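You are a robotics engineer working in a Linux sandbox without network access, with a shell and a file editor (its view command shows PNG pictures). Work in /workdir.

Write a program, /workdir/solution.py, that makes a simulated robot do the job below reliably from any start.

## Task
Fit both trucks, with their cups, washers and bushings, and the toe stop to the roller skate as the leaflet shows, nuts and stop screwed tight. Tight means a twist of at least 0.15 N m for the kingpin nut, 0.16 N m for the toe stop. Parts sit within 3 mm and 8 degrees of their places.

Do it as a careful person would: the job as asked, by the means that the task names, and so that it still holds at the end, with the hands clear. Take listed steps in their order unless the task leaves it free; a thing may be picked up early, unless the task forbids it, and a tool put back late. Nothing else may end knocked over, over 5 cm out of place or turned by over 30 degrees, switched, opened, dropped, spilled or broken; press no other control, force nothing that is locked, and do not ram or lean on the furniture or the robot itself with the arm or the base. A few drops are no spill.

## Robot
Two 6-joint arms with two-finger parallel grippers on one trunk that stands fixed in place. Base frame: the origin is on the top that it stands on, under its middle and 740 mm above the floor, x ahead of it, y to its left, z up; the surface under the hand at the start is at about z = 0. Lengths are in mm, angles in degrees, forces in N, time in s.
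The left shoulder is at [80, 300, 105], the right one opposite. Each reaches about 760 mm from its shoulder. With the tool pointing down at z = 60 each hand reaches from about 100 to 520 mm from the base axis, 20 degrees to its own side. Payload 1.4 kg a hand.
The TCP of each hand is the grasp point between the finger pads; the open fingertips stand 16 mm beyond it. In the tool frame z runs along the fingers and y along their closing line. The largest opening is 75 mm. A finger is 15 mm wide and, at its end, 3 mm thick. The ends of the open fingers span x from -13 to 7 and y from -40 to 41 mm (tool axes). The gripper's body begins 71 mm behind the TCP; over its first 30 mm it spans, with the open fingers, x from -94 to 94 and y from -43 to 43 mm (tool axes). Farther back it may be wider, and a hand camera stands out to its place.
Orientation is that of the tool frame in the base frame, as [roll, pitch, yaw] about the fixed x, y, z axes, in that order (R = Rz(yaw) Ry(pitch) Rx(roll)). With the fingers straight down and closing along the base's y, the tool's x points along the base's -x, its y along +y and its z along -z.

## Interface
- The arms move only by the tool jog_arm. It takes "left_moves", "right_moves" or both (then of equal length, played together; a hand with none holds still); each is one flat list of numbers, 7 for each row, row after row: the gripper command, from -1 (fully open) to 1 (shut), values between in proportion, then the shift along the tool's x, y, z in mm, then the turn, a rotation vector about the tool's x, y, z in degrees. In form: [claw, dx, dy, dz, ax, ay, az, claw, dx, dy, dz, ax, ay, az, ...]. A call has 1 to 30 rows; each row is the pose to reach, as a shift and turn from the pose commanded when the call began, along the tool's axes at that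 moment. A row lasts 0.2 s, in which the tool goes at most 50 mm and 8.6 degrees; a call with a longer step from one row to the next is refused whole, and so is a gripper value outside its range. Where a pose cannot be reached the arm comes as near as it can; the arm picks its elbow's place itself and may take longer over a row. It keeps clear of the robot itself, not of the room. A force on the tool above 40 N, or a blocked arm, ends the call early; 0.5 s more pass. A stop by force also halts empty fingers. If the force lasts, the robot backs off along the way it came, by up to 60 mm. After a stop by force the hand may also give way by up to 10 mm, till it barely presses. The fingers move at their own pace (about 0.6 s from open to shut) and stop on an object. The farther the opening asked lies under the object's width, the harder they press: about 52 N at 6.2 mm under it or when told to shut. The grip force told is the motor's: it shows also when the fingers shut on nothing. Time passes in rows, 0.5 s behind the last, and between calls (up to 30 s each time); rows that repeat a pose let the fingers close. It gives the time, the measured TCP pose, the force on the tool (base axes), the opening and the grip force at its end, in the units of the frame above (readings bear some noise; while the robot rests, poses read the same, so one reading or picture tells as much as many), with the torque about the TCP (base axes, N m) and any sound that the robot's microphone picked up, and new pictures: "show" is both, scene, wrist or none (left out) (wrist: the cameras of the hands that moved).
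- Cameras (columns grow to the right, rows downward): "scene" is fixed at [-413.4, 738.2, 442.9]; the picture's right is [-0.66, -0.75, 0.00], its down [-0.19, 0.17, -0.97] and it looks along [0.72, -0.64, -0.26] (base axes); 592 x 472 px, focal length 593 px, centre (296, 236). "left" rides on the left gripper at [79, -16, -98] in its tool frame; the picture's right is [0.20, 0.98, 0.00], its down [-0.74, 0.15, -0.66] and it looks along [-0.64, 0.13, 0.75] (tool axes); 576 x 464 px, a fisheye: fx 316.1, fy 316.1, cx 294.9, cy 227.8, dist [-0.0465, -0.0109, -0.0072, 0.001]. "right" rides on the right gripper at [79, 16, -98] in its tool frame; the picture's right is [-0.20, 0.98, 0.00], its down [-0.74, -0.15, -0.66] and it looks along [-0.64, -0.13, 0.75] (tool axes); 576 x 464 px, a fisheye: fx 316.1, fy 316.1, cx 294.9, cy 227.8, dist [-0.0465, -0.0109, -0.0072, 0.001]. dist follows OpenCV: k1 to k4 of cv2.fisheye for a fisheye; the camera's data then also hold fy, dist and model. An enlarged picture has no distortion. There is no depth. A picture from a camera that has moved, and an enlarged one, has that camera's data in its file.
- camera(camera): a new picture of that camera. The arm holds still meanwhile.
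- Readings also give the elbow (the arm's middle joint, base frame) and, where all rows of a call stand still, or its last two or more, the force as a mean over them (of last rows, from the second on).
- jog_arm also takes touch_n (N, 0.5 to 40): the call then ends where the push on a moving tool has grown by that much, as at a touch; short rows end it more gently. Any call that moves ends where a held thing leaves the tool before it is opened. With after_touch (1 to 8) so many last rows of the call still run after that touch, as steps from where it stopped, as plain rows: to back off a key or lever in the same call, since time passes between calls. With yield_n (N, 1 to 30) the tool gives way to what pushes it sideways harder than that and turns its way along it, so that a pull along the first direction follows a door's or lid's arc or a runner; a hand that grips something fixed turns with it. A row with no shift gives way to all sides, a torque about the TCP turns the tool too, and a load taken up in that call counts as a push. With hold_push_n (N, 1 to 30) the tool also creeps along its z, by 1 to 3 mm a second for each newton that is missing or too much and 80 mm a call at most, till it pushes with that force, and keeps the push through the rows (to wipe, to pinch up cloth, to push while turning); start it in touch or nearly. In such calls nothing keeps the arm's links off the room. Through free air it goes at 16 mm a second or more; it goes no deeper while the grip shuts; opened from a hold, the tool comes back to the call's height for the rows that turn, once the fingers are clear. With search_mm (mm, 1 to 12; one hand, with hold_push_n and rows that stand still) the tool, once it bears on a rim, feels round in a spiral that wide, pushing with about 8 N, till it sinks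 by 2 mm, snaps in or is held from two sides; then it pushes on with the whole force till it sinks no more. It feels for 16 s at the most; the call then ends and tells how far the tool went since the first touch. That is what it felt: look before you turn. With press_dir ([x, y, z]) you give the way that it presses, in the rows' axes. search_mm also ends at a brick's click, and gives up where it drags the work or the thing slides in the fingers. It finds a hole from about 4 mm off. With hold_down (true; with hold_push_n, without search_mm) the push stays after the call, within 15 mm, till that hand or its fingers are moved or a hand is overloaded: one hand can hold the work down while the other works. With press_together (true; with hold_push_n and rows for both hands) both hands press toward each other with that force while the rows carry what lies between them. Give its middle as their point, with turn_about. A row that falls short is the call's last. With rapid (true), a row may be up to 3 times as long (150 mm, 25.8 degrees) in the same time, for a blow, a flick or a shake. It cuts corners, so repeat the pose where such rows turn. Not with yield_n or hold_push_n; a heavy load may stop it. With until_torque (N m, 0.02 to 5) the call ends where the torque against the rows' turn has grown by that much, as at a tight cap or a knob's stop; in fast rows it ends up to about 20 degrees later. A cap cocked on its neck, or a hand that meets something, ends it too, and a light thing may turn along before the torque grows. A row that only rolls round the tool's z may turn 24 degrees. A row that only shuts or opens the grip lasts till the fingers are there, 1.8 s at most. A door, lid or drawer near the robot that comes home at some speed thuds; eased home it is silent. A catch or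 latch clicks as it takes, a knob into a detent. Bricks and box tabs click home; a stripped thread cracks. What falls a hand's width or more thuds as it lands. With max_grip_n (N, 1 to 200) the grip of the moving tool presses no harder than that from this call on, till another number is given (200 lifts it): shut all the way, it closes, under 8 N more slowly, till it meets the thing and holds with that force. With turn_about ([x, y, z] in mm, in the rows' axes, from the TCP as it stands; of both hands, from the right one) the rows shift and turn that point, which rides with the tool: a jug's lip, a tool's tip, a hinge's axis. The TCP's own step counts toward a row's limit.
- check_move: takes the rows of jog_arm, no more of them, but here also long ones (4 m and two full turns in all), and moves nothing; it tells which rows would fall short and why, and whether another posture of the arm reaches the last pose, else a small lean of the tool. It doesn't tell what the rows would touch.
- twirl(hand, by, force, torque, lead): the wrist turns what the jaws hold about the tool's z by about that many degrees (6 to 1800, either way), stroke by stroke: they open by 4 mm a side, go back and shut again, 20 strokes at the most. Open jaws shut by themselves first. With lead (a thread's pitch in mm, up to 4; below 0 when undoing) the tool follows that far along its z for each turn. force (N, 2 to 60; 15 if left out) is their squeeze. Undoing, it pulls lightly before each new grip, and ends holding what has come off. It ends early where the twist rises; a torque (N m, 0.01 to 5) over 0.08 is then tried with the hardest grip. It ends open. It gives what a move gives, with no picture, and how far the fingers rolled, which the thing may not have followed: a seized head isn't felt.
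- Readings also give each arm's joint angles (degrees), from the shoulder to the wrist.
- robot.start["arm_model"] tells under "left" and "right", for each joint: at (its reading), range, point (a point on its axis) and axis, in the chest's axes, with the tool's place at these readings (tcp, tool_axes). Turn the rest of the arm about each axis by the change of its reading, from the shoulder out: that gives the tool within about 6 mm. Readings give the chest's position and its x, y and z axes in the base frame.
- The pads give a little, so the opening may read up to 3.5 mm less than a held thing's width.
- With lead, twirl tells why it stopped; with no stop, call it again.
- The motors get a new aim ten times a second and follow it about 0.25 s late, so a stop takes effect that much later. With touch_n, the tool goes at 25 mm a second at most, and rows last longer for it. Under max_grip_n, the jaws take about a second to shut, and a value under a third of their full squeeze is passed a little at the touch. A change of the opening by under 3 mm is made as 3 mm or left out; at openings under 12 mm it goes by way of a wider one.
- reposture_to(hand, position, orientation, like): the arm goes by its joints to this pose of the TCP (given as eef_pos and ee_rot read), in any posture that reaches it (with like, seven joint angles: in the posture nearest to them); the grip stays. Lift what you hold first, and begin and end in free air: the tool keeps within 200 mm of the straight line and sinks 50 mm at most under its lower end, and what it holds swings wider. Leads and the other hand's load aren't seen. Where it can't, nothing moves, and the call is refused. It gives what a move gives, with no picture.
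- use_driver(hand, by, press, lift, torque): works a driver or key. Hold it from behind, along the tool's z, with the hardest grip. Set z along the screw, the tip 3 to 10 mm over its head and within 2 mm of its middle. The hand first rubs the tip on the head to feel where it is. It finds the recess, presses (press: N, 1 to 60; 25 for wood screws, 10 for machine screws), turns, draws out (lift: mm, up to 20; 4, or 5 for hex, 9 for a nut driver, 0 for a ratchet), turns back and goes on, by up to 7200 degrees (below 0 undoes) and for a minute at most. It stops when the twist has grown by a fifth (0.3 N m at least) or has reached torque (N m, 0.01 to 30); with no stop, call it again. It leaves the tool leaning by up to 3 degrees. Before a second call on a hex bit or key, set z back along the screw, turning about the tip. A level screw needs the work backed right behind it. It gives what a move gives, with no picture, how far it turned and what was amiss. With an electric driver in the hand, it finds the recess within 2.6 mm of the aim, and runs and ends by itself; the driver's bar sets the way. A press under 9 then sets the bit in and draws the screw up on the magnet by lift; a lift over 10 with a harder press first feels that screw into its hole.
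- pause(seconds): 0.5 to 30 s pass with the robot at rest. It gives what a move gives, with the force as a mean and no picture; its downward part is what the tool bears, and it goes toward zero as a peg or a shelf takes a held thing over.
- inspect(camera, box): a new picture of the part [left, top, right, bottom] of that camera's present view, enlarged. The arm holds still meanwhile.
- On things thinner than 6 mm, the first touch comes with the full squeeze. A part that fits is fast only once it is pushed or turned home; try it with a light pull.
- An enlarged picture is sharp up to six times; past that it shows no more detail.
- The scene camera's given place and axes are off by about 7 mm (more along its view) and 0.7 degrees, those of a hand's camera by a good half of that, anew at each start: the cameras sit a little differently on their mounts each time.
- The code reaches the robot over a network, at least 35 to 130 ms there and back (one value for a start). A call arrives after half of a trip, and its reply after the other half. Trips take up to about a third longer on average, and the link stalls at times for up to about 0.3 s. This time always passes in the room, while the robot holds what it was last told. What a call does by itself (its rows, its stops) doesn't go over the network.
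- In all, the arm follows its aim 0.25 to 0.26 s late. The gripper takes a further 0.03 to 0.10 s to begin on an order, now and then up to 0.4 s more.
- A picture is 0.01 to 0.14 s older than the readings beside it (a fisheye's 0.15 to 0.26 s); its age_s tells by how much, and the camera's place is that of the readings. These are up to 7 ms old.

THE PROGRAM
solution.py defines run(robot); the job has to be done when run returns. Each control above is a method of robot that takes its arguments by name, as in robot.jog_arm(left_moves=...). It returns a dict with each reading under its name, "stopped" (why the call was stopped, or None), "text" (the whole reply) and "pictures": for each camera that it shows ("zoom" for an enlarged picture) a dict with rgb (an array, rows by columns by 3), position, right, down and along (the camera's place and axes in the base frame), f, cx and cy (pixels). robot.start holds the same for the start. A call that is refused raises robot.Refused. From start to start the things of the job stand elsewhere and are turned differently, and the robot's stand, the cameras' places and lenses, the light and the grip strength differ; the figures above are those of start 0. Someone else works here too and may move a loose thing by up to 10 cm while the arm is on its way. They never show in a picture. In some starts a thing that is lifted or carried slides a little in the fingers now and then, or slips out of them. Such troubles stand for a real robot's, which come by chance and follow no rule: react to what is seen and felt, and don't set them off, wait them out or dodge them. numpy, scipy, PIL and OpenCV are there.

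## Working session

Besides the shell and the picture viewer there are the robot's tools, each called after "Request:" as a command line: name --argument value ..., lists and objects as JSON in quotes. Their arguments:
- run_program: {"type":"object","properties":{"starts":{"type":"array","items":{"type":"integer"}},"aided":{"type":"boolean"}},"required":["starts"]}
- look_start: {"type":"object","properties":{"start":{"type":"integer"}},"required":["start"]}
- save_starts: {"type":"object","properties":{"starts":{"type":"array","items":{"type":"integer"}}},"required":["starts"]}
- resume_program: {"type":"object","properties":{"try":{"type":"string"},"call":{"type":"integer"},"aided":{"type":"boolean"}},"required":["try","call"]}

Start 0 reads:
time_s: 0.0
left_eef_pos: [397.4, 296.3, 110.7]
left_ee_rot: [-179.7, -1.3, 179.9]
left_ft_force: [-0.3, -0.9, -0.3]
left_wrist_torque: [-0.01, -0.01, 0.0]
left_finger_gap: 75.0
left_grasp_force: 0.1
left_joint angles: [0.4, 25.7, 0.0, 76.4, 79.1, 89.7, 0.3]
left_elbow: [195.2, 299.0, 342.9]
right_eef_pos: [396.1, -297.0, 118.7]
right_ee_rot: [179.6, -2.4, -179.0]
right_ft_force: [0.7, -0.3, 0.2]
right_wrist_torque: [0.0, -0.02, -0.02]
right_finger_gap: 75.0
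right_grasp_force: 0.0
right_joint angles: [0.4, 26.7, 0.0, 73.4, 82.3, 89.6, -0.6]
right_elbow: [197.9, -298.9, 341.0]
chest position: [0.2, -0.1, 105.2]
chest axes: [[1.0, 0.0, 0.0], [0.0, 1.0, 0.0], [0.0, 0.0, 1.0]]
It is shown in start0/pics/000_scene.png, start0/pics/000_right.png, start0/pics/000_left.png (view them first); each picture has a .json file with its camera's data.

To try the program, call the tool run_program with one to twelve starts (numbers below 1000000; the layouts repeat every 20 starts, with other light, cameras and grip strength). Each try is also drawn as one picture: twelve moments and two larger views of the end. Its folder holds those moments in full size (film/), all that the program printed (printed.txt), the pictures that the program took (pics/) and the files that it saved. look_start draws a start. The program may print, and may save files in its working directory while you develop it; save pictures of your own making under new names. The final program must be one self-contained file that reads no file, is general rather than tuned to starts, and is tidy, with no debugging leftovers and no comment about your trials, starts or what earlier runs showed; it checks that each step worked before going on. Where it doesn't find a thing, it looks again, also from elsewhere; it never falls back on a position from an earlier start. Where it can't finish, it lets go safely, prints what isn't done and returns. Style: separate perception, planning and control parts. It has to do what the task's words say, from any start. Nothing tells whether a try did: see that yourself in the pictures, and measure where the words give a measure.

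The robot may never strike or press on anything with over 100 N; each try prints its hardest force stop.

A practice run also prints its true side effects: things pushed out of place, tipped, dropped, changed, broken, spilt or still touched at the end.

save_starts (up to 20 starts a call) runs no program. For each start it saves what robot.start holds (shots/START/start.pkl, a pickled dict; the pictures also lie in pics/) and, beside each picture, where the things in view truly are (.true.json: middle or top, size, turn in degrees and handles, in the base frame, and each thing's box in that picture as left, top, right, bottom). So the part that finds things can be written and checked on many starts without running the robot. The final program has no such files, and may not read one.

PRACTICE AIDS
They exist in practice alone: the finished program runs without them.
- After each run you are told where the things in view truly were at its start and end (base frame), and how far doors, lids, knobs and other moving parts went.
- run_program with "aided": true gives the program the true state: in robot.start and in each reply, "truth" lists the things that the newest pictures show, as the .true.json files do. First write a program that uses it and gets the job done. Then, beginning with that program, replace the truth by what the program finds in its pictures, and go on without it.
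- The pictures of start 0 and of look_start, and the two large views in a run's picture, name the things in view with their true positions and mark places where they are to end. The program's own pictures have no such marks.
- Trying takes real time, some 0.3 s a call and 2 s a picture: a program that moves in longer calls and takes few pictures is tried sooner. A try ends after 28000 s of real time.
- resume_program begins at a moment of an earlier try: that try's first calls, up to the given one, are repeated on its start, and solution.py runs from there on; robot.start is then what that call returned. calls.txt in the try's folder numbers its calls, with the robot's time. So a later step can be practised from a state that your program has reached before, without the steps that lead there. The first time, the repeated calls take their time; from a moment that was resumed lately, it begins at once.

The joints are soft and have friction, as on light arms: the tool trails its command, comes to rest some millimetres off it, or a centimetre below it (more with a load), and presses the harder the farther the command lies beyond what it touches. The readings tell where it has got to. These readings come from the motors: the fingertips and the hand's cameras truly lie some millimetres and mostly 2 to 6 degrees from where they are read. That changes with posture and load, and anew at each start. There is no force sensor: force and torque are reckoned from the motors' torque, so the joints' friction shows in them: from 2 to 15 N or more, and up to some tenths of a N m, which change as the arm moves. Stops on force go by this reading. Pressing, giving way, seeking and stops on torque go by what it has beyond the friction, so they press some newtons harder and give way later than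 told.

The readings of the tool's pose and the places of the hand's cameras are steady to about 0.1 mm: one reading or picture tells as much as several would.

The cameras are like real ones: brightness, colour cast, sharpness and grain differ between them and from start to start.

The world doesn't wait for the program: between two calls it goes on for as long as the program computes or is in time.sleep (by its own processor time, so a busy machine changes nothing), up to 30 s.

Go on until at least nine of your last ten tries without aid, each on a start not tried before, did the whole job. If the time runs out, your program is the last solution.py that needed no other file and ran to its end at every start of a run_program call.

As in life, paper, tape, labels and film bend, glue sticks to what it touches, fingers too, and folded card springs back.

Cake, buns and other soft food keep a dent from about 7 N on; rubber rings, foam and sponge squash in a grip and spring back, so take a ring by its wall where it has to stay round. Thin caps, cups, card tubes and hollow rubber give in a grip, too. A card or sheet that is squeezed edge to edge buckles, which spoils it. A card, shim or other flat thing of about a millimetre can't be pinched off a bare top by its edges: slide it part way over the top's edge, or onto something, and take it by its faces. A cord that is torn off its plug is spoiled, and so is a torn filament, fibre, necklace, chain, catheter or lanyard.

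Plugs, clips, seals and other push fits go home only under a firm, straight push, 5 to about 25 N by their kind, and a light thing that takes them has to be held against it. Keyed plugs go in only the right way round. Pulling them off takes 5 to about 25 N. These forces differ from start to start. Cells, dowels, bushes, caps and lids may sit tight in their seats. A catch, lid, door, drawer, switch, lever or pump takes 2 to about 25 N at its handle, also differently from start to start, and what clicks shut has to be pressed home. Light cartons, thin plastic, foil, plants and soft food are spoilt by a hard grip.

```bash
cd /workdir && ls -laR . | head -50 && cat start0/pics/*.json; nproc; free -g; python3 -V; pip list 2>/dev/null
```

```text
.:
total 16
drwxr-xr-x  4 agent agent 4096 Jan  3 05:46 .
drwxr-xr-x 22 root  root  4096 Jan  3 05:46 ..
drwxr-xr-x  2 agent agent 4096 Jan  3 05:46 pics
drwxr-xr-x  3 agent agent 4096 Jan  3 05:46 start0

./pics:
total 8
drwxr-xr-x 2 agent agent 4096 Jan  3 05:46 .
drwxr-xr-x 4 agent agent 4096 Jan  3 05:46 ..

./start0:
total 12
drwxr-xr-x 3 agent agent 4096 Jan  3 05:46 .
drwxr-xr-x 4 agent agent 4096 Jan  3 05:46 ..
drwxr-xr-x 2 agent agent 4096 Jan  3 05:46 pics

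./start0/pics:
total 1148
drwxr-xr-x 2 agent agent   4096 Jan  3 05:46 .
drwxr-xr-x 3 agent agent   4096 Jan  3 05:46 ..
-rw-r--r-- 1 agent agent    270 Jan  1  1970 000_left.json
-rw-r--r-- 1 agent agent 375110 Jan  1  1970 000_left.png
-rw-r--r-- 1 agent agent    274 Jan  1  1970 000_right.json
-rw-r--r-- 1 agent agent 340859 Jan  1  1970 000_right.png
-rw-r--r-- 1 agent agent    197 Jan  1  1970 000_scene.json
-rw-r--r-- 1 agent agent 431626 Jan  1  1970 000_scene.png
{"position": [321.4, 280.2, 209.6], "right": [-0.2001, 0.9798, 0.0017], "down": [0.755, 0.153, 0.6377], "along": [0.6245, 0.1288, -0.7704], "f": 316.1, "cx": 294.9, "cy": 227.8, "fy": 316.1, "dist": [-0.0465, -0.0109, -0.0072, 0.001], "model": "fisheye", "age_s": 0.193}{"position": [321.2, -284.1, 220.5], "right": [0.1877, 0.9823, -0.001], "down": [0.7688, -0.1463, 0.6225], "along": [0.6113, -0.1176, -0.7827], "f": 316.1, "cx": 294.9, "cy": 227.8, "fy": 316.1, "dist": [-0.0465, -0.0109, -0.0072, 0.001], "model": "fisheye", "age_s": 0.219}{"position": [-413.4, 738.2, 442.9], "right": [-0.6647, -0.7471, 0.0], "down": [-0.1909, 0.1699, -0.9668], "along": [0.7223, -0.6426, -0.2555], "f": 593.0, "cx": 296.0, "cy": 236.0, "age_s": 0.087}2
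               total        used        free      shared  buff/cache   available
Mem:               3           0           3           0           0           3
Swap:              0           0           0
Python 3.13.15
```

View /workdir/start0/pics/000_scene.png

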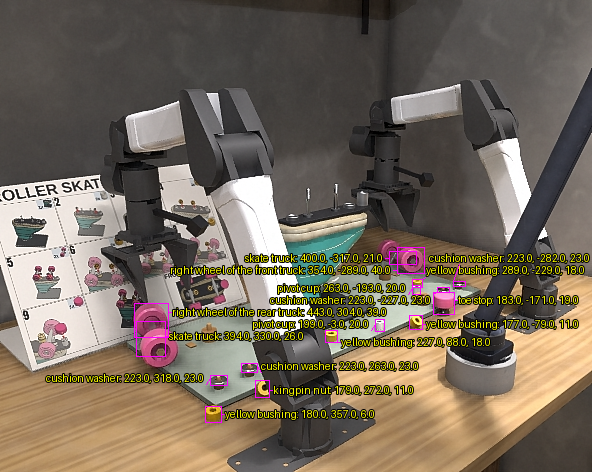

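View /workdir/start0/pics/000_right.png

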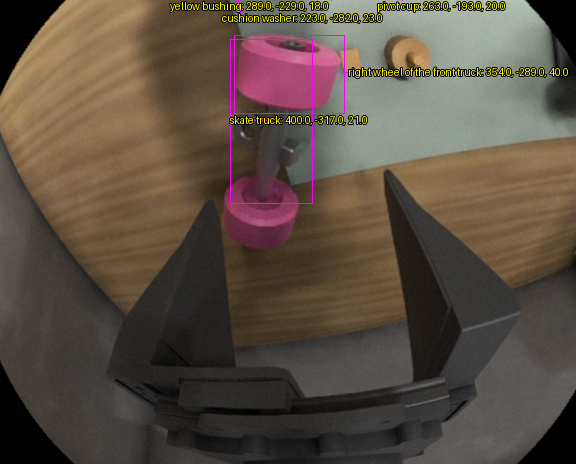

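View /workdir/start0/pics/000_left.png

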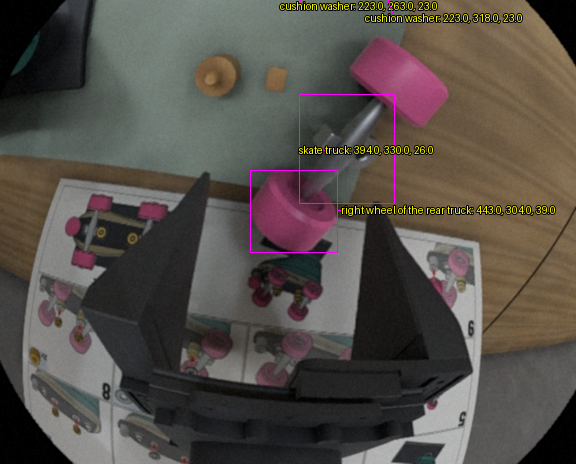

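Request:
save_starts --starts '[0,1,2,3,4,5,6,7,8,9,10,11,12,13,14,15,16,17,18,19]'

```text
shots/0: start.pkl, pics/000_scene.true.json, pics/000_right.true.json, pics/000_left.true.json
shots/1: start.pkl, pics/000_scene.true.json, pics/000_right.true.json, pics/000_left.true.json
shots/2: start.pkl, pics/000_scene.true.json, pics/000_right.true.json, pics/000_left.true.json
shots/3: start.pkl, pics/000_scene.true.json, pics/000_right.true.json, pics/000_left.true.json
shots/4: start.pkl, pics/000_scene.true.json, pics/000_right.true.json, pics/000_left.true.json
shots/5: start.pkl, pics/000_scene.true.json, pics/000_right.true.json, pics/000_left.true.json
shots/6: start.pkl, pics/000_scene.true.json, pics/000_right.true.json, pics/000_left.true.json
shots/7: start.pkl, pics/000_scene.true.json, pics/000_right.true.json, pics/000_left.true.json
shots/8: start.pkl, pics/000_scene.true.json, pics/000_right.true.json, pics/000_left.true.json
shots/9: start.pkl, pics/000_scene.true.json, pics/000_right.true.json, pics/000_left.true.json
shots/10: start.pkl, pics/000_scene.true.json, pics/000_right.true.json, pics/000_left.true.json
shots/11: start.pkl, pics/000_scene.true.json, pics/000_right.true.json, pics/000_left.true.json
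shots/12: start.pkl, pics/000_scene.true.json, pics/000_right.true.json, pics/000_left.true.json
shots/13: start.pkl, pics/000_scene.true.json, pics/000_right.true.json, pics/000_left.true.json
shots/14: start.pkl, pics/000_scene.true.json, pics/000_right.true.json, pics/000_left.true.json
shots/15: start.pkl, pics/000_scene.true.json, pics/000_right.true.json, pics/000_left.true.json
shots/16: start.pkl, pics/000_scene.true.json, pics/000_right.true.json, pics/000_left.true.json
shots/17: start.pkl, pics/000_scene.true.json, pics/000_right.true.json, pics/000_left.true.json
shots/18: start.pkl, pics/000_scene.true.json, pics/000_right.true.json, pics/000_left.true.json
shots/19: start.pkl, pics/000_scene.true.json, pics/000_right.true.json, pics/000_left.true.json
```

View /workdir/pics/m.png

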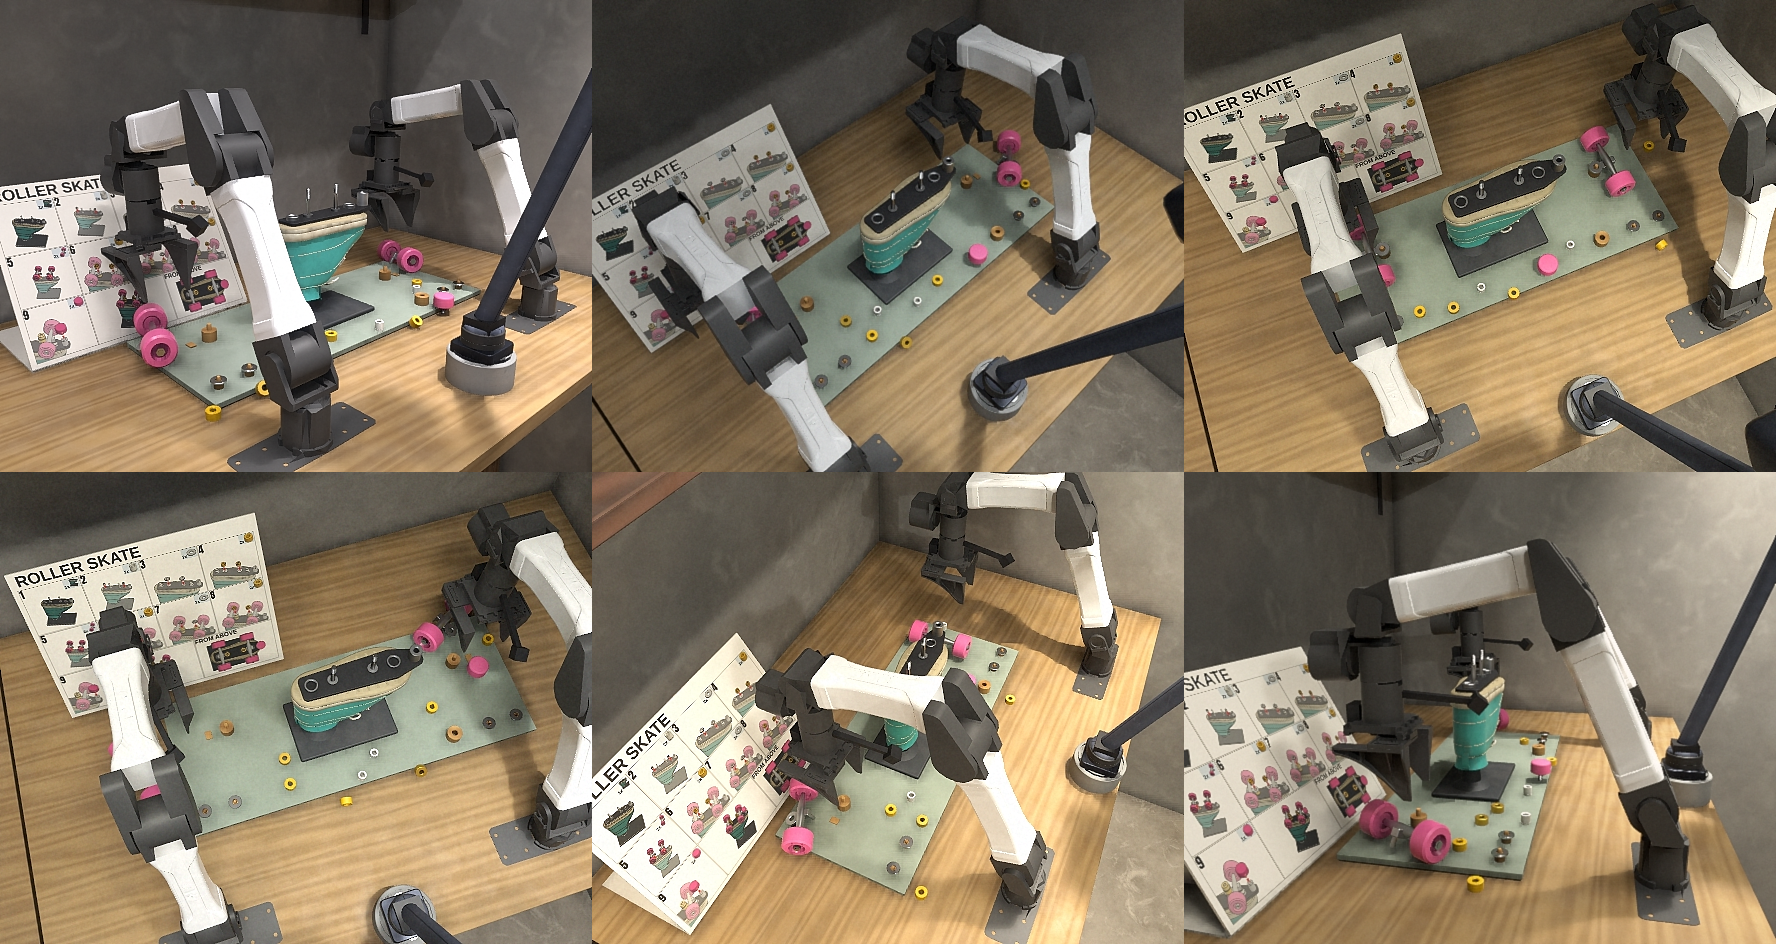

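```bash
cd /workdir && cat > solution.py <<'EOF'
import pickle
def run(robot):
    print(robot.start.get('truth'))
    print([a for a in dir(robot) if not a.startswith('_')])
    for box in ([0,35,290,260],[10,85,140,185],[120,55,270,165],[20,150,170,250],[150,110,290,220],[280,160,440,290],[400,150,540,280],[180,240,380,350]):
        r=robot.inspect(camera='scene',box=box)
        print(r['text'])
        print({k:(v if k!='rgb' else v.shape) for k,v in r['pictures']['zoom'].items()})
EOF
python3 -c "
import json
for s in range(7,20):
    d=json.load(open(f'shots/{s}/pics/000_scene.true.json'))
    print('---',s)
    o=[]
    for t in sorted(d['things'],key=lambda t:t['name']):
        if 'wheel' in t['name']: continue
        o.append(f\"{t['name'].split()[-1]}{[int(v) for v in t['centre']]}y{int(t['yaw'])}t{t['tilt']}\".replace(' ',''))
    print(' '.join(o))
"

```

```text
--- 7
washer[223,363,23]y-90t0 washer[223,418,23]y-90t0 washer[223,-127,23]y-90t0 washer[223,-182,23]y-90t0 nut[175,96,10]y-81t90 cup[251,269,20]y79t0 cup[191,-68,20]y32t0 truck[371,423,26]y83t26 truck[391,-176,26]y-87t26 stop[280,-139,31]y135t0 bushing[239,308,18]y112t0 bushing[291,472,10]y-16t90 bushing[169,41,10]y80t90 bushing[478,-120,6]y-107t180
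--- 8
washer[223,263,23]y-90t0 washer[223,318,23]y-90t0 washer[223,-227,23]y-90t0 washer[223,-282,23]y-90t0 nut[178,115,11]y-136t39 nut[204,54,18]y58t0 cup[222,8,20]y-128t0 cup[189,-93,20]y75t0 truck[399,339,22]y-9t19 truck[363,-227,32]y-90t0 stop[179,-151,19]y69t92 bushing[271,263,18]y-90t0 bushing[405,-309,18]y97t0 bushing[304,-287,18]y-90t0
--- 9
washer[273,313,23]y-90t0 washer[273,368,23]y-90t0 washer[273,-177,23]y-90t0 washer[273,-232,23]y-90t0 nut[312,317,18]y156t0 nut[241,82,18]y-103t0 cup[329,-133,20]y-8t0 cup[255,180,20]y-15t0 truck[413,303,32]y90t0 truck[450,-213,26]y-72t26 stop[245,-84,31]y-172t0 bushing[228,318,11]y-157t44 bushing[321,368,18]y-90t0 bushing[321,-177,18]y-90t0 bushing[321,-232,18]y-90t0
--- 10
washer[273,163,23]y-90t0 washer[273,218,23]y-90t0 washer[273,-327,23]y-90t0 washer[273,-382,23]y-90t0 nut[321,155,18]y178t0 nut[225,50,10]y-88t90 cup[267,-102,20]y-13t0 cup[266,-21,20]y0t0 truck[498,171,25]y-174t62 truck[458,-384,22]y-20t19 stop[325,-271,31]y-114t0 bushing[333,94,18]y-118t0 bushing[321,218,18]y-90t0 bushing[389,-305,18]y51t0 bushing[388,-410,18]y17t0
--- 11
washer[223,263,23]y-90t0 washer[223,318,23]y-90t0 washer[223,-227,23]y-90t0 washer[223,-282,23]y-90t0 nut[226,204,18]y-149t0 nut[222,-37,18]y-31t0 cup[202,-104,20]y118t0 cup[282,164,20]y135t0 truck[393,320,22]y2t19 truck[363,-227,32]y-90t0 stop[270,-167,31]y75t92 bushing[209,28,18]y140t0 bushing[286,374,6]y22t180 bushing[375,-309,18]y33t0 bushing[416,-294,18]y103t0
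--- 12
washer[273,213,23]y-90t0 washer[273,268,23]y-90t0 washer[273,-277,23]y-90t0 washer[273,-332,23]y-90t0 nut[274,76,18]y25t0 nut[335,201,18]y8t0 cup[245,-182,20]y115t0 cup[305,-224,20]y18t0 truck[427,227,27]y63t20 truck[413,-277,32]y-90t0 stop[266,-31,31]y-37t0 bushing[318,256,18]y-166t0 bushing[322,130,18]y35t0 bushing[216,-143,10]y95t90 bushing[397,-353,18]y37t0
--- 13
washer[273,213,23]y-90t0 washer[273,268,23]y-90t0 washer[273,-277,23]y-90t0 washer[273,-332,23]y-90t0 nut[258,-4,18]y93t0 nut[294,125,18]y65t0 cup[247,325,7]y175t92 cup[230,-332,8]y-117t0 truck[413,203,32]y90t0 truck[413,-277,32]y-90t0 stop[425,-353,31]y-114t0 bushing[321,268,18]y-90t0 bushing[487,-346,18]y21t0 bushing[229,-134,11]y-98t51
--- 14
washer[273,163,23]y-90t0 washer[273,218,23]y-90t0 washer[273,-327,23]y-90t0 washer[273,-382,23]y-90t0 nut[224,-189,10]y89t90 nut[268,98,18]y-90t0 cup[285,-4,20]y-73t0 cup[284,-119,20]y-22t0 truck[442,205,26]y88t26 truck[451,-337,26]y-10t26 stop[273,-257,35]y-90t0 bushing[280,-55,18]y29t0 bushing[338,265,10]y166t90 bushing[384,-411,18]y114t0 bushing[218,-301,10]y78t90
--- 15
washer[223,213,23]y-90t0 washer[223,268,23]y-90t0 washer[223,-277,23]y-90t0 washer[223,-332,23]y-90t0 nut[199,-27,18]y89t0 cup[209,73,20]y-150t0 cup[295,-289,20]y53t0 truck[403,283,26]y-108t27 truck[366,-341,26]y-87t26 stop[124,-198,19]y-170t180 bushing[170,305,10]y69t90 bushing[268,135,18]y-12t0 bushing[266,-174,18]y147t0 bushing[265,-218,18]y-44t0
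--- 16
washer[223,263,23]y-90t0 washer[223,318,23]y-90t0 washer[223,-227,23]y-90t0 washer[223,-282,23]y-90t0 nut[266,191,18]y-42t0 nut[203,158,18]y-123t0 cup[179,102,8]y35t0 cup[270,-191,20]y-39t0 truck[402,307,26]y-143t26 truck[491,-267,14]y180t26 stop[210,-102,31]y114t0 bushing[204,30,18]y-26t0 bushing[275,300,18]y11t0 bushing[387,-323,11]y114t42 bushing[281,-137,18]y-14t0
--- 17
washer[223,263,23]y-90t0 washer[223,318,23]y-90t0 washer[223,-227,23]y-90t0 washer[223,-282,23]y-90t0 nut[225,22,18]y-121t0 nut[178,-14,11]y45t39 cup[253,368,7]y-4t92 cup[257,204,20]y176t0 truck[374,365,21]y-137t26 truck[363,-227,32]y-90t0 stop[125,-155,19]y-8t180 bushing[203,99,18]y99t0 bushing[373,-328,10]y0t90 bushing[309,-289,18]y-43t0
--- 18
washer[223,-327,23]y-90t0 washer[223,-382,23]y-90t0 nut[212,-193,18]y68t0 nut[196,74,18]y19t0 cup[167,-113,7]y91t90 cup[228,-85,20]y-175t0 truck[377,243,22]y-1t19 truck[414,-438,21]y139t28 stop[276,-331,31]y44t0 bushing[271,81,18]y124t0 bushing[270,199,18]y-134t0 bushing[178,-341,11]y155t47 bushing[366,-338,20]y-70t10
--- 19
washer[173,213,23]y-90t0 washer[173,268,23]y-90t0 washer[173,-332,23]y-90t0 nut[168,88,18]y-90t0 nut[225,158,18]y-96t0 cup[155,132,20]y-141t0 cup[161,-15,20]y-150t0 truck[264,347,27]y27t15 truck[392,-305,22]y-88t19 stop[275,-283,31]y113t0 bushing[224,112,18]y66t0 bushing[234,266,18]y3t0 bushing[177,-93,18]y107t0 bushing[149,-235,18]y-166t0
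```

Request:
run_program --starts '[3]' --aided true

```text
start 3: the program ran to its end; ended at 1 s after 8 calls; force stops 0; side effects: none; picture: runs/002_start3/film.png
truly, at the start (base frame, mm): pivot cup middle [283.0, -53.0, 20.0], turned 12.0 degrees; cushion washer middle [273.0, 213.0, 23.0], turned -90.0 degrees; yellow bushing middle [275.0, 110.0, 18.0], turned 107.0 degrees; skate truck middle [376.0, 365.0, 14.0], turned -70.0 degrees; yellow bushing middle [216.0, 23.0, 10.0], turned -100.0 degrees; cushion washer middle [273.0, 268.0, 23.0], turned -90.0 degrees; pivot cup middle [250.0, -18.0, 20.0], turned -122.0 degrees; cushion washer middle [273.0, -277.0, 23.0], turned -90.0 degrees; yellow bushing middle [336.0, -189.0, 18.0], turned -132.0 degrees; skate truck middle [489.0, -280.0, 22.0], turned 30.0 degrees; yellow bushing middle [436.0, -349.0, 18.0], turned -179.0 degrees; cushion washer middle [273.0, -332.0, 23.0], turned -90.0 degrees; kingpin nut middle [229.0, -125.0, 11.0], turned -113.0 degrees; kingpin nut middle [324.0, 105.0, 18.0], turned 150.0 degrees; toe stop middle [380.0, -297.0, 31.0], turned 76.0 degrees; left wheel of the rear truck middle [326.0, 341.0, 27.0], turned to -117.2 degrees (shut 0.0, open 360.0)
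truly, at the end (base frame, mm): pivot cup middle [283.0, -53.0, 20.0], turned 12.0 degrees; cushion washer middle [273.0, 213.0, 23.0], turned -90.0 degrees; yellow bushing middle [275.0, 110.0, 18.0], turned 107.0 degrees; skate truck middle [376.0, 365.0, 14.0], turned -70.0 degrees; yellow bushing middle [216.0, 23.0, 10.0], turned -100.0 degrees; cushion washer middle [273.0, 268.0, 23.0], turned -90.0 degrees; pivot cup middle [250.0, -18.0, 20.0], turned -122.0 degrees; cushion washer middle [273.0, -277.0, 23.0], turned -90.0 degrees; yellow bushing middle [336.0, -189.0, 18.0], turned -132.0 degrees; skate truck middle [489.0, -280.0, 22.0], turned 30.0 degrees; yellow bushing middle [436.0, -349.0, 18.0], turned -179.0 degrees; cushion washer middle [273.0, -332.0, 23.0], turned -90.0 degrees; kingpin nut middle [229.0, -125.0, 11.0], turned -113.0 degrees; kingpin nut middle [324.0, 105.0, 18.0], turned 150.0 degrees; toe stop middle [380.0, -297.0, 31.0], turned 76.0 degrees; left wheel of the rear truck middle [326.0, 341.0, 27.0], turned to -117.2 degrees (shut 0.0, open 360.0)
truly, parts that move: left wheel of the rear truck turns from 0 (shut) to 360 (open) degrees: -117.2 at the start, -117.2 to -117.2 on the way, -117.2 at the end
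1.0, 27.0], 'now': -117.2, 'shut_open': [0.0, 360.0]}]
['Refused', 'start']
2.04 times; it has an f, cx and cy of its own
{'position': array([ -29.5,  184.6, 1136.3]), 'right': array([-0.2984, -0.9544,  0.    ]), 'down': array([-0.8837,  0.2763, -0.3777]), 'along': array([ 0.3605, -0.1127, -0.9259]), 'f': 1312.4, 'cx': 604.2, 'cy': 416.7, 'age_s': 0.052, 'rgb': (472, 592, 3)}
4.55 times; it has an f, cx and cy of its own
{'position': array([ -29.5,  184.6, 1136.3]), 'right': array([-0.2984, -0.9544,  0.    ]), 'down': array([-0.8837,  0.2763, -0.3777]), 'along': array([ 0.3605, -0.1127, -0.9259]), 'f': 2927.6, 'cx': 1302.4, 'cy': 695.9, 'age_s': 0.058, 'rgb': (472, 592, 3)}
3.95 times; it has an f, cx and cy of its own
{'position': array([ -29.5,  184.6, 1136.3]), 'right': array([-0.2984, -0.9544,  0.    ]), 'down': array([-0.8837,  0.2763, -0.3777]), 'along': array([ 0.3605, -0.1127, -0.9259]), 'f': 2537.2, 'cx': 694.6, 'cy': 733.3, 'age_s': 0.064, 'rgb': (472, 592, 3)}
3.95 times; it has an f, cx and cy of its own
{'position': array([ -29.5,  184.6, 1136.3]), 'right': array([-0.2984, -0.9544,  0.    ]), 'down': array([-0.8837,  0.2763, -0.3777]), 'along': array([ 0.3605, -0.1127, -0.9259]), 'f': 2537.2, 'cx': 1089.3, 'cy': 378.1, 'age_s': 0.071, 'rgb': (472, 592, 3)}
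4.23 times; it has an f, cx and cy of its own
{'position': array([ -29.5,  184.6, 1136.3]), 'right': array([-0.2984, -0.9544,  0.    ]), 'down': array([-0.8837,  0.2763, -0.3777]), 'along': array([ 0.3605, -0.1127, -0.9259]), 'f': 2718.5, 'cx': 617.4, 'cy': 536.2, 'age_s': 0.077, 'rgb': (472, 592, 3)}
3.63 times; it has an f, cx and cy of its own
{'position': array([ -29.5,  184.6, 1136.3]), 'right': array([-0.2984, -0.9544,  0.    ]), 'down': array([-0.8837,  0.2763, -0.3777]), 'along': array([ 0.3605, -0.1127, -0.9259]), 'f': 2334.1, 'cx': 63.6, 'cy': 275.9, 'age_s': 0.094, 'rgb': (472, 592, 3)}
3.63 times; it has an f, cx and cy of its own
{'position': array([ -29.5,  184.6, 1136.3]), 'right': array([-0.2984, -0.9544,  0.    ]), 'down': array([-0.8837,  0.2763, -0.3777]), 'along': array([ 0.3605, -0.1127, -0.9259]), 'f': 2334.1, 'cx': -335.8, 'cy': 312.2, 'age_s': 0.09, 'rgb': (472, 592, 3)}
2.96 times; it has an f, cx and cy of its own
{'position': array([ -29.5,  184.6, 1136.3]), 'right': array([-0.2984, -0.9544,  0.    ]), 'down': array([-0.8837,  0.2763, -0.3777]), 'along': array([ 0.3605, -0.1127, -0.9259]), 'f': 1902.9, 'cx': 343.4, 'cy': 61.4, 'age_s': 0.096, 'rgb': (472, 592, 3)}
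```

Request:
look_start --start 2

```text
time_s: 0.0
left_eef_pos: [398.4, 296.2, 109.7]
left_ee_rot: [-179.7, -1.2, -180.0]
left_ft_force: [0.0, 0.1, 0.5]
left_wrist_torque: [0.02, 0.0, -0.02]
left_finger_gap: 74.9
left_grasp_force: 0.2
left_joint angles: [0.4, 25.9, 0.0, 76.5, 78.8, 89.7, 0.4]
left_elbow: [194.9, 298.9, 342.9]
right_eef_pos: [396.8, -297.0, 117.9]
right_ee_rot: [179.6, -2.2, -179.1]
right_ft_force: [0.4, -0.1, -0.5]
right_wrist_torque: [-0.02, -0.01, 0.01]
right_finger_gap: 74.9
right_grasp_force: 0.1
right_joint angles: [0.4, 26.6, 0.0, 73.7, 81.9, 89.6, -0.5]
right_elbow: [197.9, -299.0, 341.2]
chest position: [0.2, -0.1, 105.2]
chest axes: [[1.0, 0.0, 0.0], [0.0, 1.0, 0.0], [0.0, 0.0, 1.0]]
pictures: runs/003_start2/pics/000_scene.png, runs/003_start2/pics/000_right.png, runs/003_start2/pics/000_left.png
```

```bash
cd /workdir && ls -R runs/002_start3; cat runs/002_start3/calls.txt; head -c 3000 runs/002_start3/printed.txt
cat > mont.py <<'EOF'
import sys
from PIL import Image
def mont(files,out,cols=3,scale=1.0):
    ims=[Image.open(f).convert('RGB') if isinstance(f,str) else Image.fromarray(f) for f in files]
    ims=[m.resize((int(m.width*scale),int(m.height*scale)),Image.LANCZOS) for m in ims]
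    w=max(m.width for m in ims);h=max(m.height for m in ims)
    rows=(len(ims)+cols-1)//cols
    W=Image.new('RGB',(w*cols,h*rows))
    for i,m in enumerate(ims): W.paste(m,(w*(i%cols),h*(i//cols)))
    W.save(out)
if __name__=='__main__':
    mont(sys.argv[3:],'/workdir/pics/m.png',int(sys.argv[1]),float(sys.argv[2]))
EOF
python3 mont.py 3 1 runs/002_start3/pics/*zoom*.png
```

```text
runs/002_start3:
calls.txt
film
film.png
pics
printed.txt
solution.py

runs/002_start3/film:
00_0s.png
01_0s.png
02_0s.png
03_0s.png
04_0s.png
05_0s.png
06_1s.png
07_1s.png
08_1s.png
09_1s.png
10_1s.png
11_1s.png

runs/002_start3/pics:
000_left.json
000_left.png
000_right.json
000_right.png
000_scene.json
000_scene.png
001_zoom.json
001_zoom.png
002_zoom.json
002_zoom.png
003_zoom.json
003_zoom.png
004_zoom.json
004_zoom.png
005_zoom.json
005_zoom.png
006_zoom.json
006_zoom.png
007_zoom.json
007_zoom.png
008_zoom.json
008_zoom.png
1 0.1 s inspect
2 0.2 s inspect
3 0.4 s inspect
4 0.5 s inspect
5 0.7 s inspect
6 0.8 s inspect
7 0.9 s inspect
8 1.1 s inspect
[{'name': 'pivot cup', 'centre': [283.0, -53.0, 20.0], 'size': [15.0, 15.0, 16.0], 'yaw': 12.0, 'tilt': 0, 'foot_top_z': [12.0, 28.0]}, {'name': 'cushion washer', 'centre': [273.0, 213.0, 23.0], 'size': [24.0, 24.0, 2.0], 'yaw': -90.0, 'tilt': 0, 'foot_top_z': [22.0, 25.0]}, {'name': 'yellow bushing', 'centre': [275.0, 110.0, 18.0], 'size': [21.0, 21.0, 12.0], 'yaw': 107.0, 'tilt': 0, 'foot_top_z': [12.0, 24.0]}, {'name': 'skate truck', 'centre': [376.0, 365.0, 14.0], 'size': [53.0, 77.0, 35.0], 'yaw': -70.0, 'tilt': 26, 'foot_top_z': [-14.0, 41.0]}, {'name': 'yellow bushing', 'centre': [216.0, 23.0, 10.0], 'size': [21.0, 21.0, 12.0], 'yaw': -100.0, 'tilt': 90, 'foot_top_z': [-4.0, 23.0]}, {'name': 'cushion washer', 'centre': [273.0, 268.0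, 23.0], 'size': [24.0, 24.0, 2.0], 'yaw': -90.0, 'tilt': 0, 'foot_top_z': [22.0, 25.0]}, {'name': 'pivot cup', 'centre': [250.0, -18.0, 20.0], 'size': [15.0, 15.0, 16.0], 'yaw': -122.0, 'tilt': 0, 'foot_top_z': [12.0, 28.0]}, {'name': 'cushion washer', 'centre': [273.0, -277.0, 23.0], 'size': [24.0, 24.0, 2.0], 'yaw': -90.0, 'tilt': 0, 'foot_top_z': [22.0, 25.0]}, {'name': 'yellow bushing', 'centre': [336.0, -189.0, 18.0], 'size': [21.0, 21.0, 12.0], 'yaw': -132.0, 'tilt': 0, 'foot_top_z': [12.0, 24.0]}, {'name': 'skate truck', 'centre': [489.0, -280.0, 22.0], 'size': [53.0, 77.0, 35.0], 'yaw': 30.0, 'tilt': 19, 'foot_top_z': [-7.0, 51.0]}, {'name': 'yellow bushing', 'centre': [436.0, -349.0, 18.0], 'size': [21.0, 21.0, 12.0], 'yaw': -179.0, 'tilt': 0, 'foot_top_z': [12.0, 24.0]}, {'name': 'cushion washer', 'centre': [273.0, -332.0, 23.0], 'size': [24.0, 24.0, 2.0], 'yaw': -90.0, 'tilt': 0, 'foot_top_z': [22.0, 25.0]}, {'name': 'kingpin nut', 'centre': [229.0, -125.0, 11.0], 'size': [22.0, 22.0, 11.0], 'yaw': -113.0, 'tilt': 47, 'foot_top_z': [-3.0, 25.0]}, {'name': 'kingpin nut', 'centre': [324.0, 105.0, 18.0], 'size': [22.0, 22.0, 11.0], 'yaw': 150.0, 'tilt': 0, 'foot_top_z': [12.0, 23.0]}, {'name': 'toe stop', 'centre': [380.0, -297.0, 31.0], 'size': [38.0, 38.0, 38.0], 'yaw': 76.0, 'tilt': 0, 'foot_top_z': [12.0, 50.0]}, {'name': 'left wheel of the rear truck', 'centre': [326.0, 341.0, 27.0], 'moves': 'turns', 'axis': [0.94, 0.34, 0.0], 'pivot': [326.0, 341.0, 27.0], 'now': -117.2, 'shut_open': [0.0, 360.0]}]
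['Refused', 'start']
2.04 times; it has an f, cx and cy of its own
{'position': array([ -29.5,  184.6, 1136.3]), 'right': array([-0.2984, -0.9544,  0.    ]), 'down': array([-0.8837,  0.2763, -0.3777]), 'along': array([ 0.3605, -0.1127, -0.9259]), 'f': 1312.4, 'cx': 604.2, 'cy': 416.7, 'age_s': 0.052, 'rgb': (472, 592, 3)}
4.55 times; it has an f, cx and cy of its own
{'position': array([ -29.5,  184.6, 1136.3]), 'right': array([-0.2984, -0.9544,  0.    ]), 'down': array([-0.8837,  0.2763, -0.3777]), 'along': array([ 0.3605, -0.1127, -0.9259]), 'f': 2927.6, 'cx': 1302.4, 'cy': 695.9, 'age_s': 0.058, 'rgb': (472, 592, 3)}
3.95 times; it has an f, cx and cy of its own
{'position': array([ -29.5,  184.6, 1
```

View /workdir/pics/m.png

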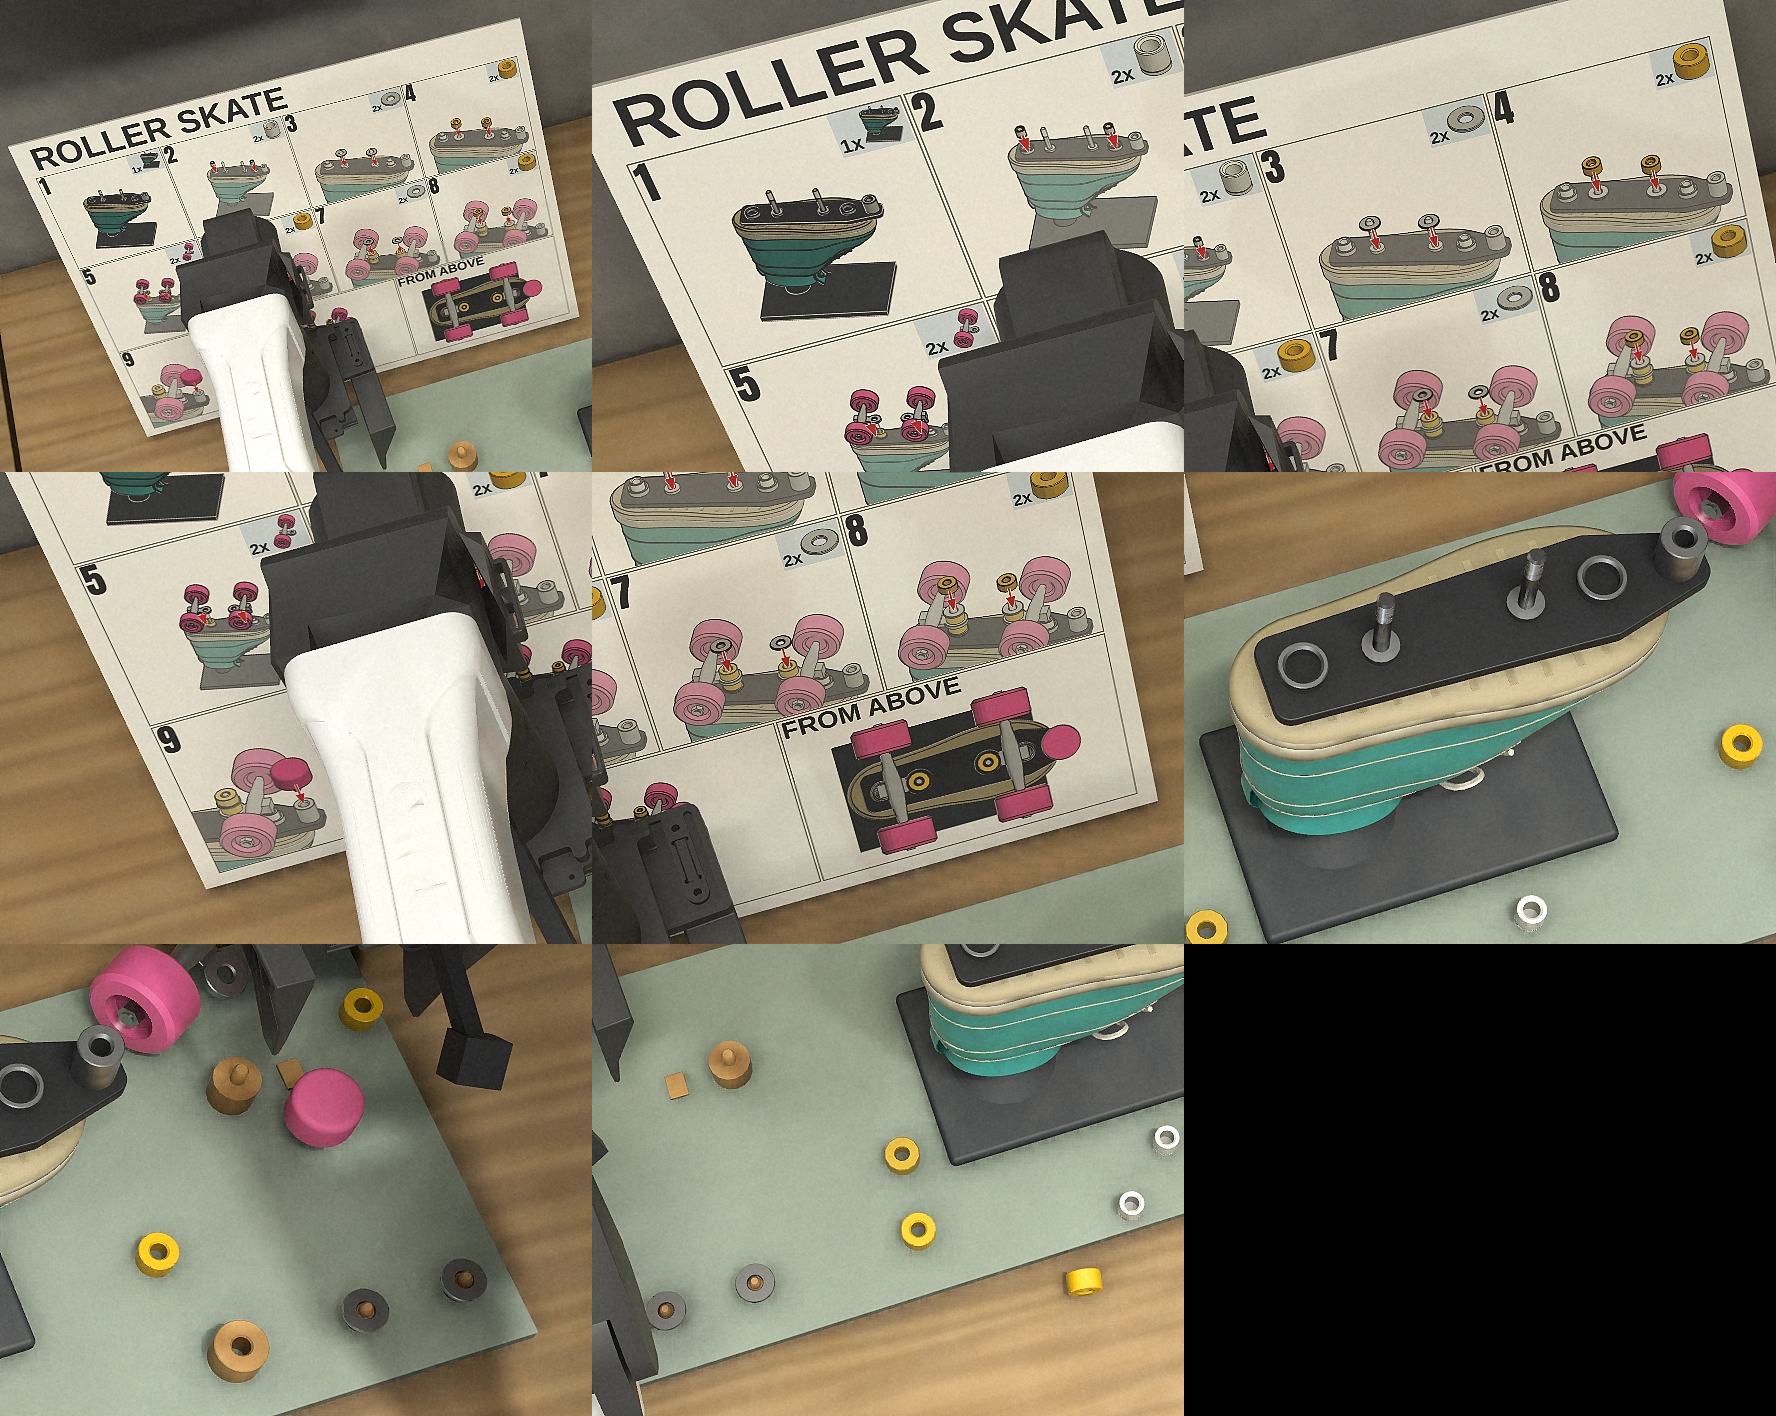

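```bash
cd /workdir && python3 mont.py 1 2 runs/003_start2/pics/000_scene.png; python3 - <<'EOF'
from mont import mont
mont([f'/workdir/shots/{s}/pics/000_scene.png' for s in range(6,20)],'/workdir/pics/m2.png',4,0.83)
import json
for s in range(20): print(s,json.load(open(f'/workdir/shots/{s}/pics/000_scene.json')))
for s in range(4): print(s,json.load(open(f'/workdir/shots/{s}/pics/000_left.json')))
EOF
```

```text
0 {'position': [-413.4, 738.2, 442.9], 'right': [-0.6647, -0.7471, 0.0], 'down': [-0.1909, 0.1699, -0.9668], 'along': [0.7223, -0.6426, -0.2555], 'f': 593.0, 'cx': 296.0, 'cy': 236.0, 'age_s': 0.087}
1 {'position': [-135.5, 396.5, 1031.7], 'right': [-0.6776, -0.7354, 0.0], 'down': [-0.6008, 0.5536, -0.5768], 'along': [0.4241, -0.3908, -0.8169], 'f': 579.4, 'cx': 296.0, 'cy': 236.0, 'age_s': 0.136}
2 {'position': [-40.6, 239.4, 1126.6], 'right': [-0.384, -0.9233, 0.0], 'down': [-0.8543, 0.3553, -0.3795], 'along': [0.3504, -0.1457, -0.9252], 'f': 608.8, 'cx': 296.0, 'cy': 236.0, 'age_s': 0.109}
3 {'position': [-29.5, 184.6, 1136.3], 'right': [-0.2984, -0.9544, 0.0], 'down': [-0.8837, 0.2763, -0.3777], 'along': [0.3605, -0.1127, -0.9259], 'f': 642.9, 'cx': 296.0, 'cy': 236.0, 'age_s': 0.095}
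4 {'position': [101.0, 760.8, 955.9], 'right': [-0.8996, -0.4366, 0.0], 'down': [-0.3349, 0.6901, -0.6415], 'along': [0.2801, -0.5771, -0.7671], 'f': 573.0, 'cx': 296.0, 'cy': 236.0, 'age_s': 0.12}
5 {'position': [157.3, 1012.6, 401.6], 'right': [-0.9798, -0.2, 0.0], 'down': [-0.0452, 0.2215, -0.9741], 'along': [0.1948, -0.9544, -0.2261], 'f': 570.7, 'cx': 296.0, 'cy': 236.0, 'age_s': 0.025}
6 {'position': [-841.2, 1250.4, 668.4], 'right': [-0.7256, -0.6881, 0.0], 'down': [-0.1745, 0.184, -0.9673], 'along': [0.6656, -0.7019, -0.2536], 'f': 648.4, 'cx': 296.0, 'cy': 236.0, 'age_s': 0.11}
7 {'position': [-272.4, 845.3, 712.2], 'right': [-0.7179, -0.6962, 0.0], 'down': [-0.3515, 0.3624, -0.8632], 'along': [0.6009, -0.6197, -0.5049], 'f': 618.1, 'cx': 296.0, 'cy': 236.0, 'age_s': 0.03}
8 {'position': [-40.7, 140.6, 1168.0], 'right': [-0.1442, -0.9895, 0.0], 'down': [-0.9549, 0.1392, -0.2622], 'along': [0.2595, -0.0378, -0.965], 'f': 644.5, 'cx': 296.0, 'cy': 236.0, 'age_s': 0.139}
9 {'position': [-121.4, 580.8, 969.4], 'right': [-0.6893, -0.7244, 0.0], 'down': [-0.5541, 0.5272, -0.6442], 'along': [0.4667, -0.4441, -0.7648], 'f': 606.0, 'cx': 296.0, 'cy': 236.0, 'age_s': 0.034}
10 {'position': [-44.0, -559.2, 983.7], 'right': [0.76, -0.6499, 0.0], 'down': [-0.5249, -0.6138, -0.5897], 'along': [0.3832, 0.4482, -0.8076], 'f': 614.8, 'cx': 296.0, 'cy': 236.0, 'age_s': 0.079}
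11 {'position': [-69.3, 200.1, 1143.7], 'right': [-0.3097, -0.9508, 0.0], 'down': [-0.8918, 0.2904, -0.3469], 'along': [0.3299, -0.1074, -0.9379], 'f': 617.9, 'cx': 296.0, 'cy': 236.0, 'age_s': 0.035}
12 {'position': [-91.6, 60.9, 1143.0], 'right': [-0.0568, -0.9984, 0.0], 'down': [-0.9315, 0.053, -0.3598], 'along': [0.3592, -0.0204, -0.933], 'f': 648.4, 'cx': 296.0, 'cy': 236.0, 'age_s': 0.039}
13 {'position': [-144.2, 947.7, 1064.6], 'right': [-0.9011, -0.4337, 0.0], 'down': [-0.2877, 0.5978, -0.7483], 'along': [0.3245, -0.6742, -0.6634], 'f': 648.4, 'cx': 296.0, 'cy': 236.0, 'age_s': 0.103}
14 {'position': [-117.5, -533.9, 951.5], 'right': [0.6983, -0.7158, 0.0], 'down': [-0.5572, -0.5435, -0.6279], 'along': [0.4494, 0.4384, -0.7783], 'f': 622.1, 'cx': 296.0, 'cy': 236.0, 'age_s': 0.042}
15 {'position': [-195.8, 922.4, 1068.4], 'right': [-0.871, -0.4912, 0.0], 'down': [-0.3297, 0.5846, -0.7413], 'along': [0.3641, -0.6456, -0.6712], 'f': 648.4, 'cx': 296.0, 'cy': 236.0, 'age_s': 0.096}
16 {'position': [-84.1, -0.1, 626.9], 'right': [-0.001, -1.0, 0.0], 'down': [-0.8268, 0.0008, -0.5624], 'along': [0.5624, -0.0006, -0.8268], 'f': 282.2, 'cx': 296.0, 'cy': 236.0, 'age_s': 0.029}
17 {'position': [-659.9, 854.9, 637.8], 'right': [-0.6202, -0.7844, 0.0], 'down': [-0.258, 0.204, -0.9444], 'along': [0.7408, -0.5857, -0.3289], 'f': 648.4, 'cx': 296.0, 'cy': 236.0, 'age_s': 0.048}
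18 {'position': [-426.4, 807.1, 1005.8], 'right': [-0.7461, -0.6659, 0.0], 'down': [-0.3845, 0.4308, -0.8164], 'along': [0.5436, -0.6091, -0.5774], 'f': 648.4, 'cx': 296.0, 'cy': 236.0, 'age_s': 0.104}
19 {'position': [-242.7, -430.6, 972.9], 'right': [0.665, -0.7468, 0.0], 'down': [-0.5866, -0.5224, -0.6189], 'along': [0.4622, 0.4116, -0.7855], 'f': 639.7, 'cx': 296.0, 'cy': 236.0, 'age_s': 0.044}
0 {'position': [321.4, 280.2, 209.6], 'right': [-0.2001, 0.9798, 0.0017], 'down': [0.755, 0.153, 0.6377], 'along': [0.6245, 0.1288, -0.7704], 'f': 316.1, 'cx': 294.9, 'cy': 227.8, 'fy': 316.1, 'dist': [-0.0465, -0.0109, -0.0072, 0.001], 'model': 'fisheye', 'age_s': 0.193}
1 {'position': [321.5, 280.1, 217.8], 'right': [-0.2037, 0.9791, 0.0071], 'down': [0.7557, 0.1525, 0.6369], 'along': [0.6224, 0.1351, -0.771], 'f': 316.1, 'cx': 294.9, 'cy': 227.8, 'fy': 316.1, 'dist': [-0.0465, -0.0109, -0.0072, 0.001], 'model': 'fisheye', 'age_s': 0.235}
2 {'position': [322.0, 279.8, 208.7], 'right': [-0.2016, 0.9795, -0.0019], 'down': [0.7513, 0.156, 0.6412], 'along': [0.6284, 0.1279, -0.7673], 'f': 316.1, 'cx': 294.9, 'cy': 227.8, 'fy': 316.1, 'dist': [-0.0465, -0.0109, -0.0072, 0.001], 'model': 'fisheye', 'age_s': 0.214}
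3 {'position': [321.5, 280.0, 209.3], 'right': [-0.2033, 0.9791, -0.0014], 'down': [0.7556, 0.1578, 0.6358], 'along': [0.6226, 0.1282, -0.7719], 'f': 316.1, 'cx': 294.9, 'cy': 227.8, 'fy': 316.1, 'dist': [-0.0465, -0.0109, -0.0072, 0.001], 'model': 'fisheye', 'age_s': 0.211}
```

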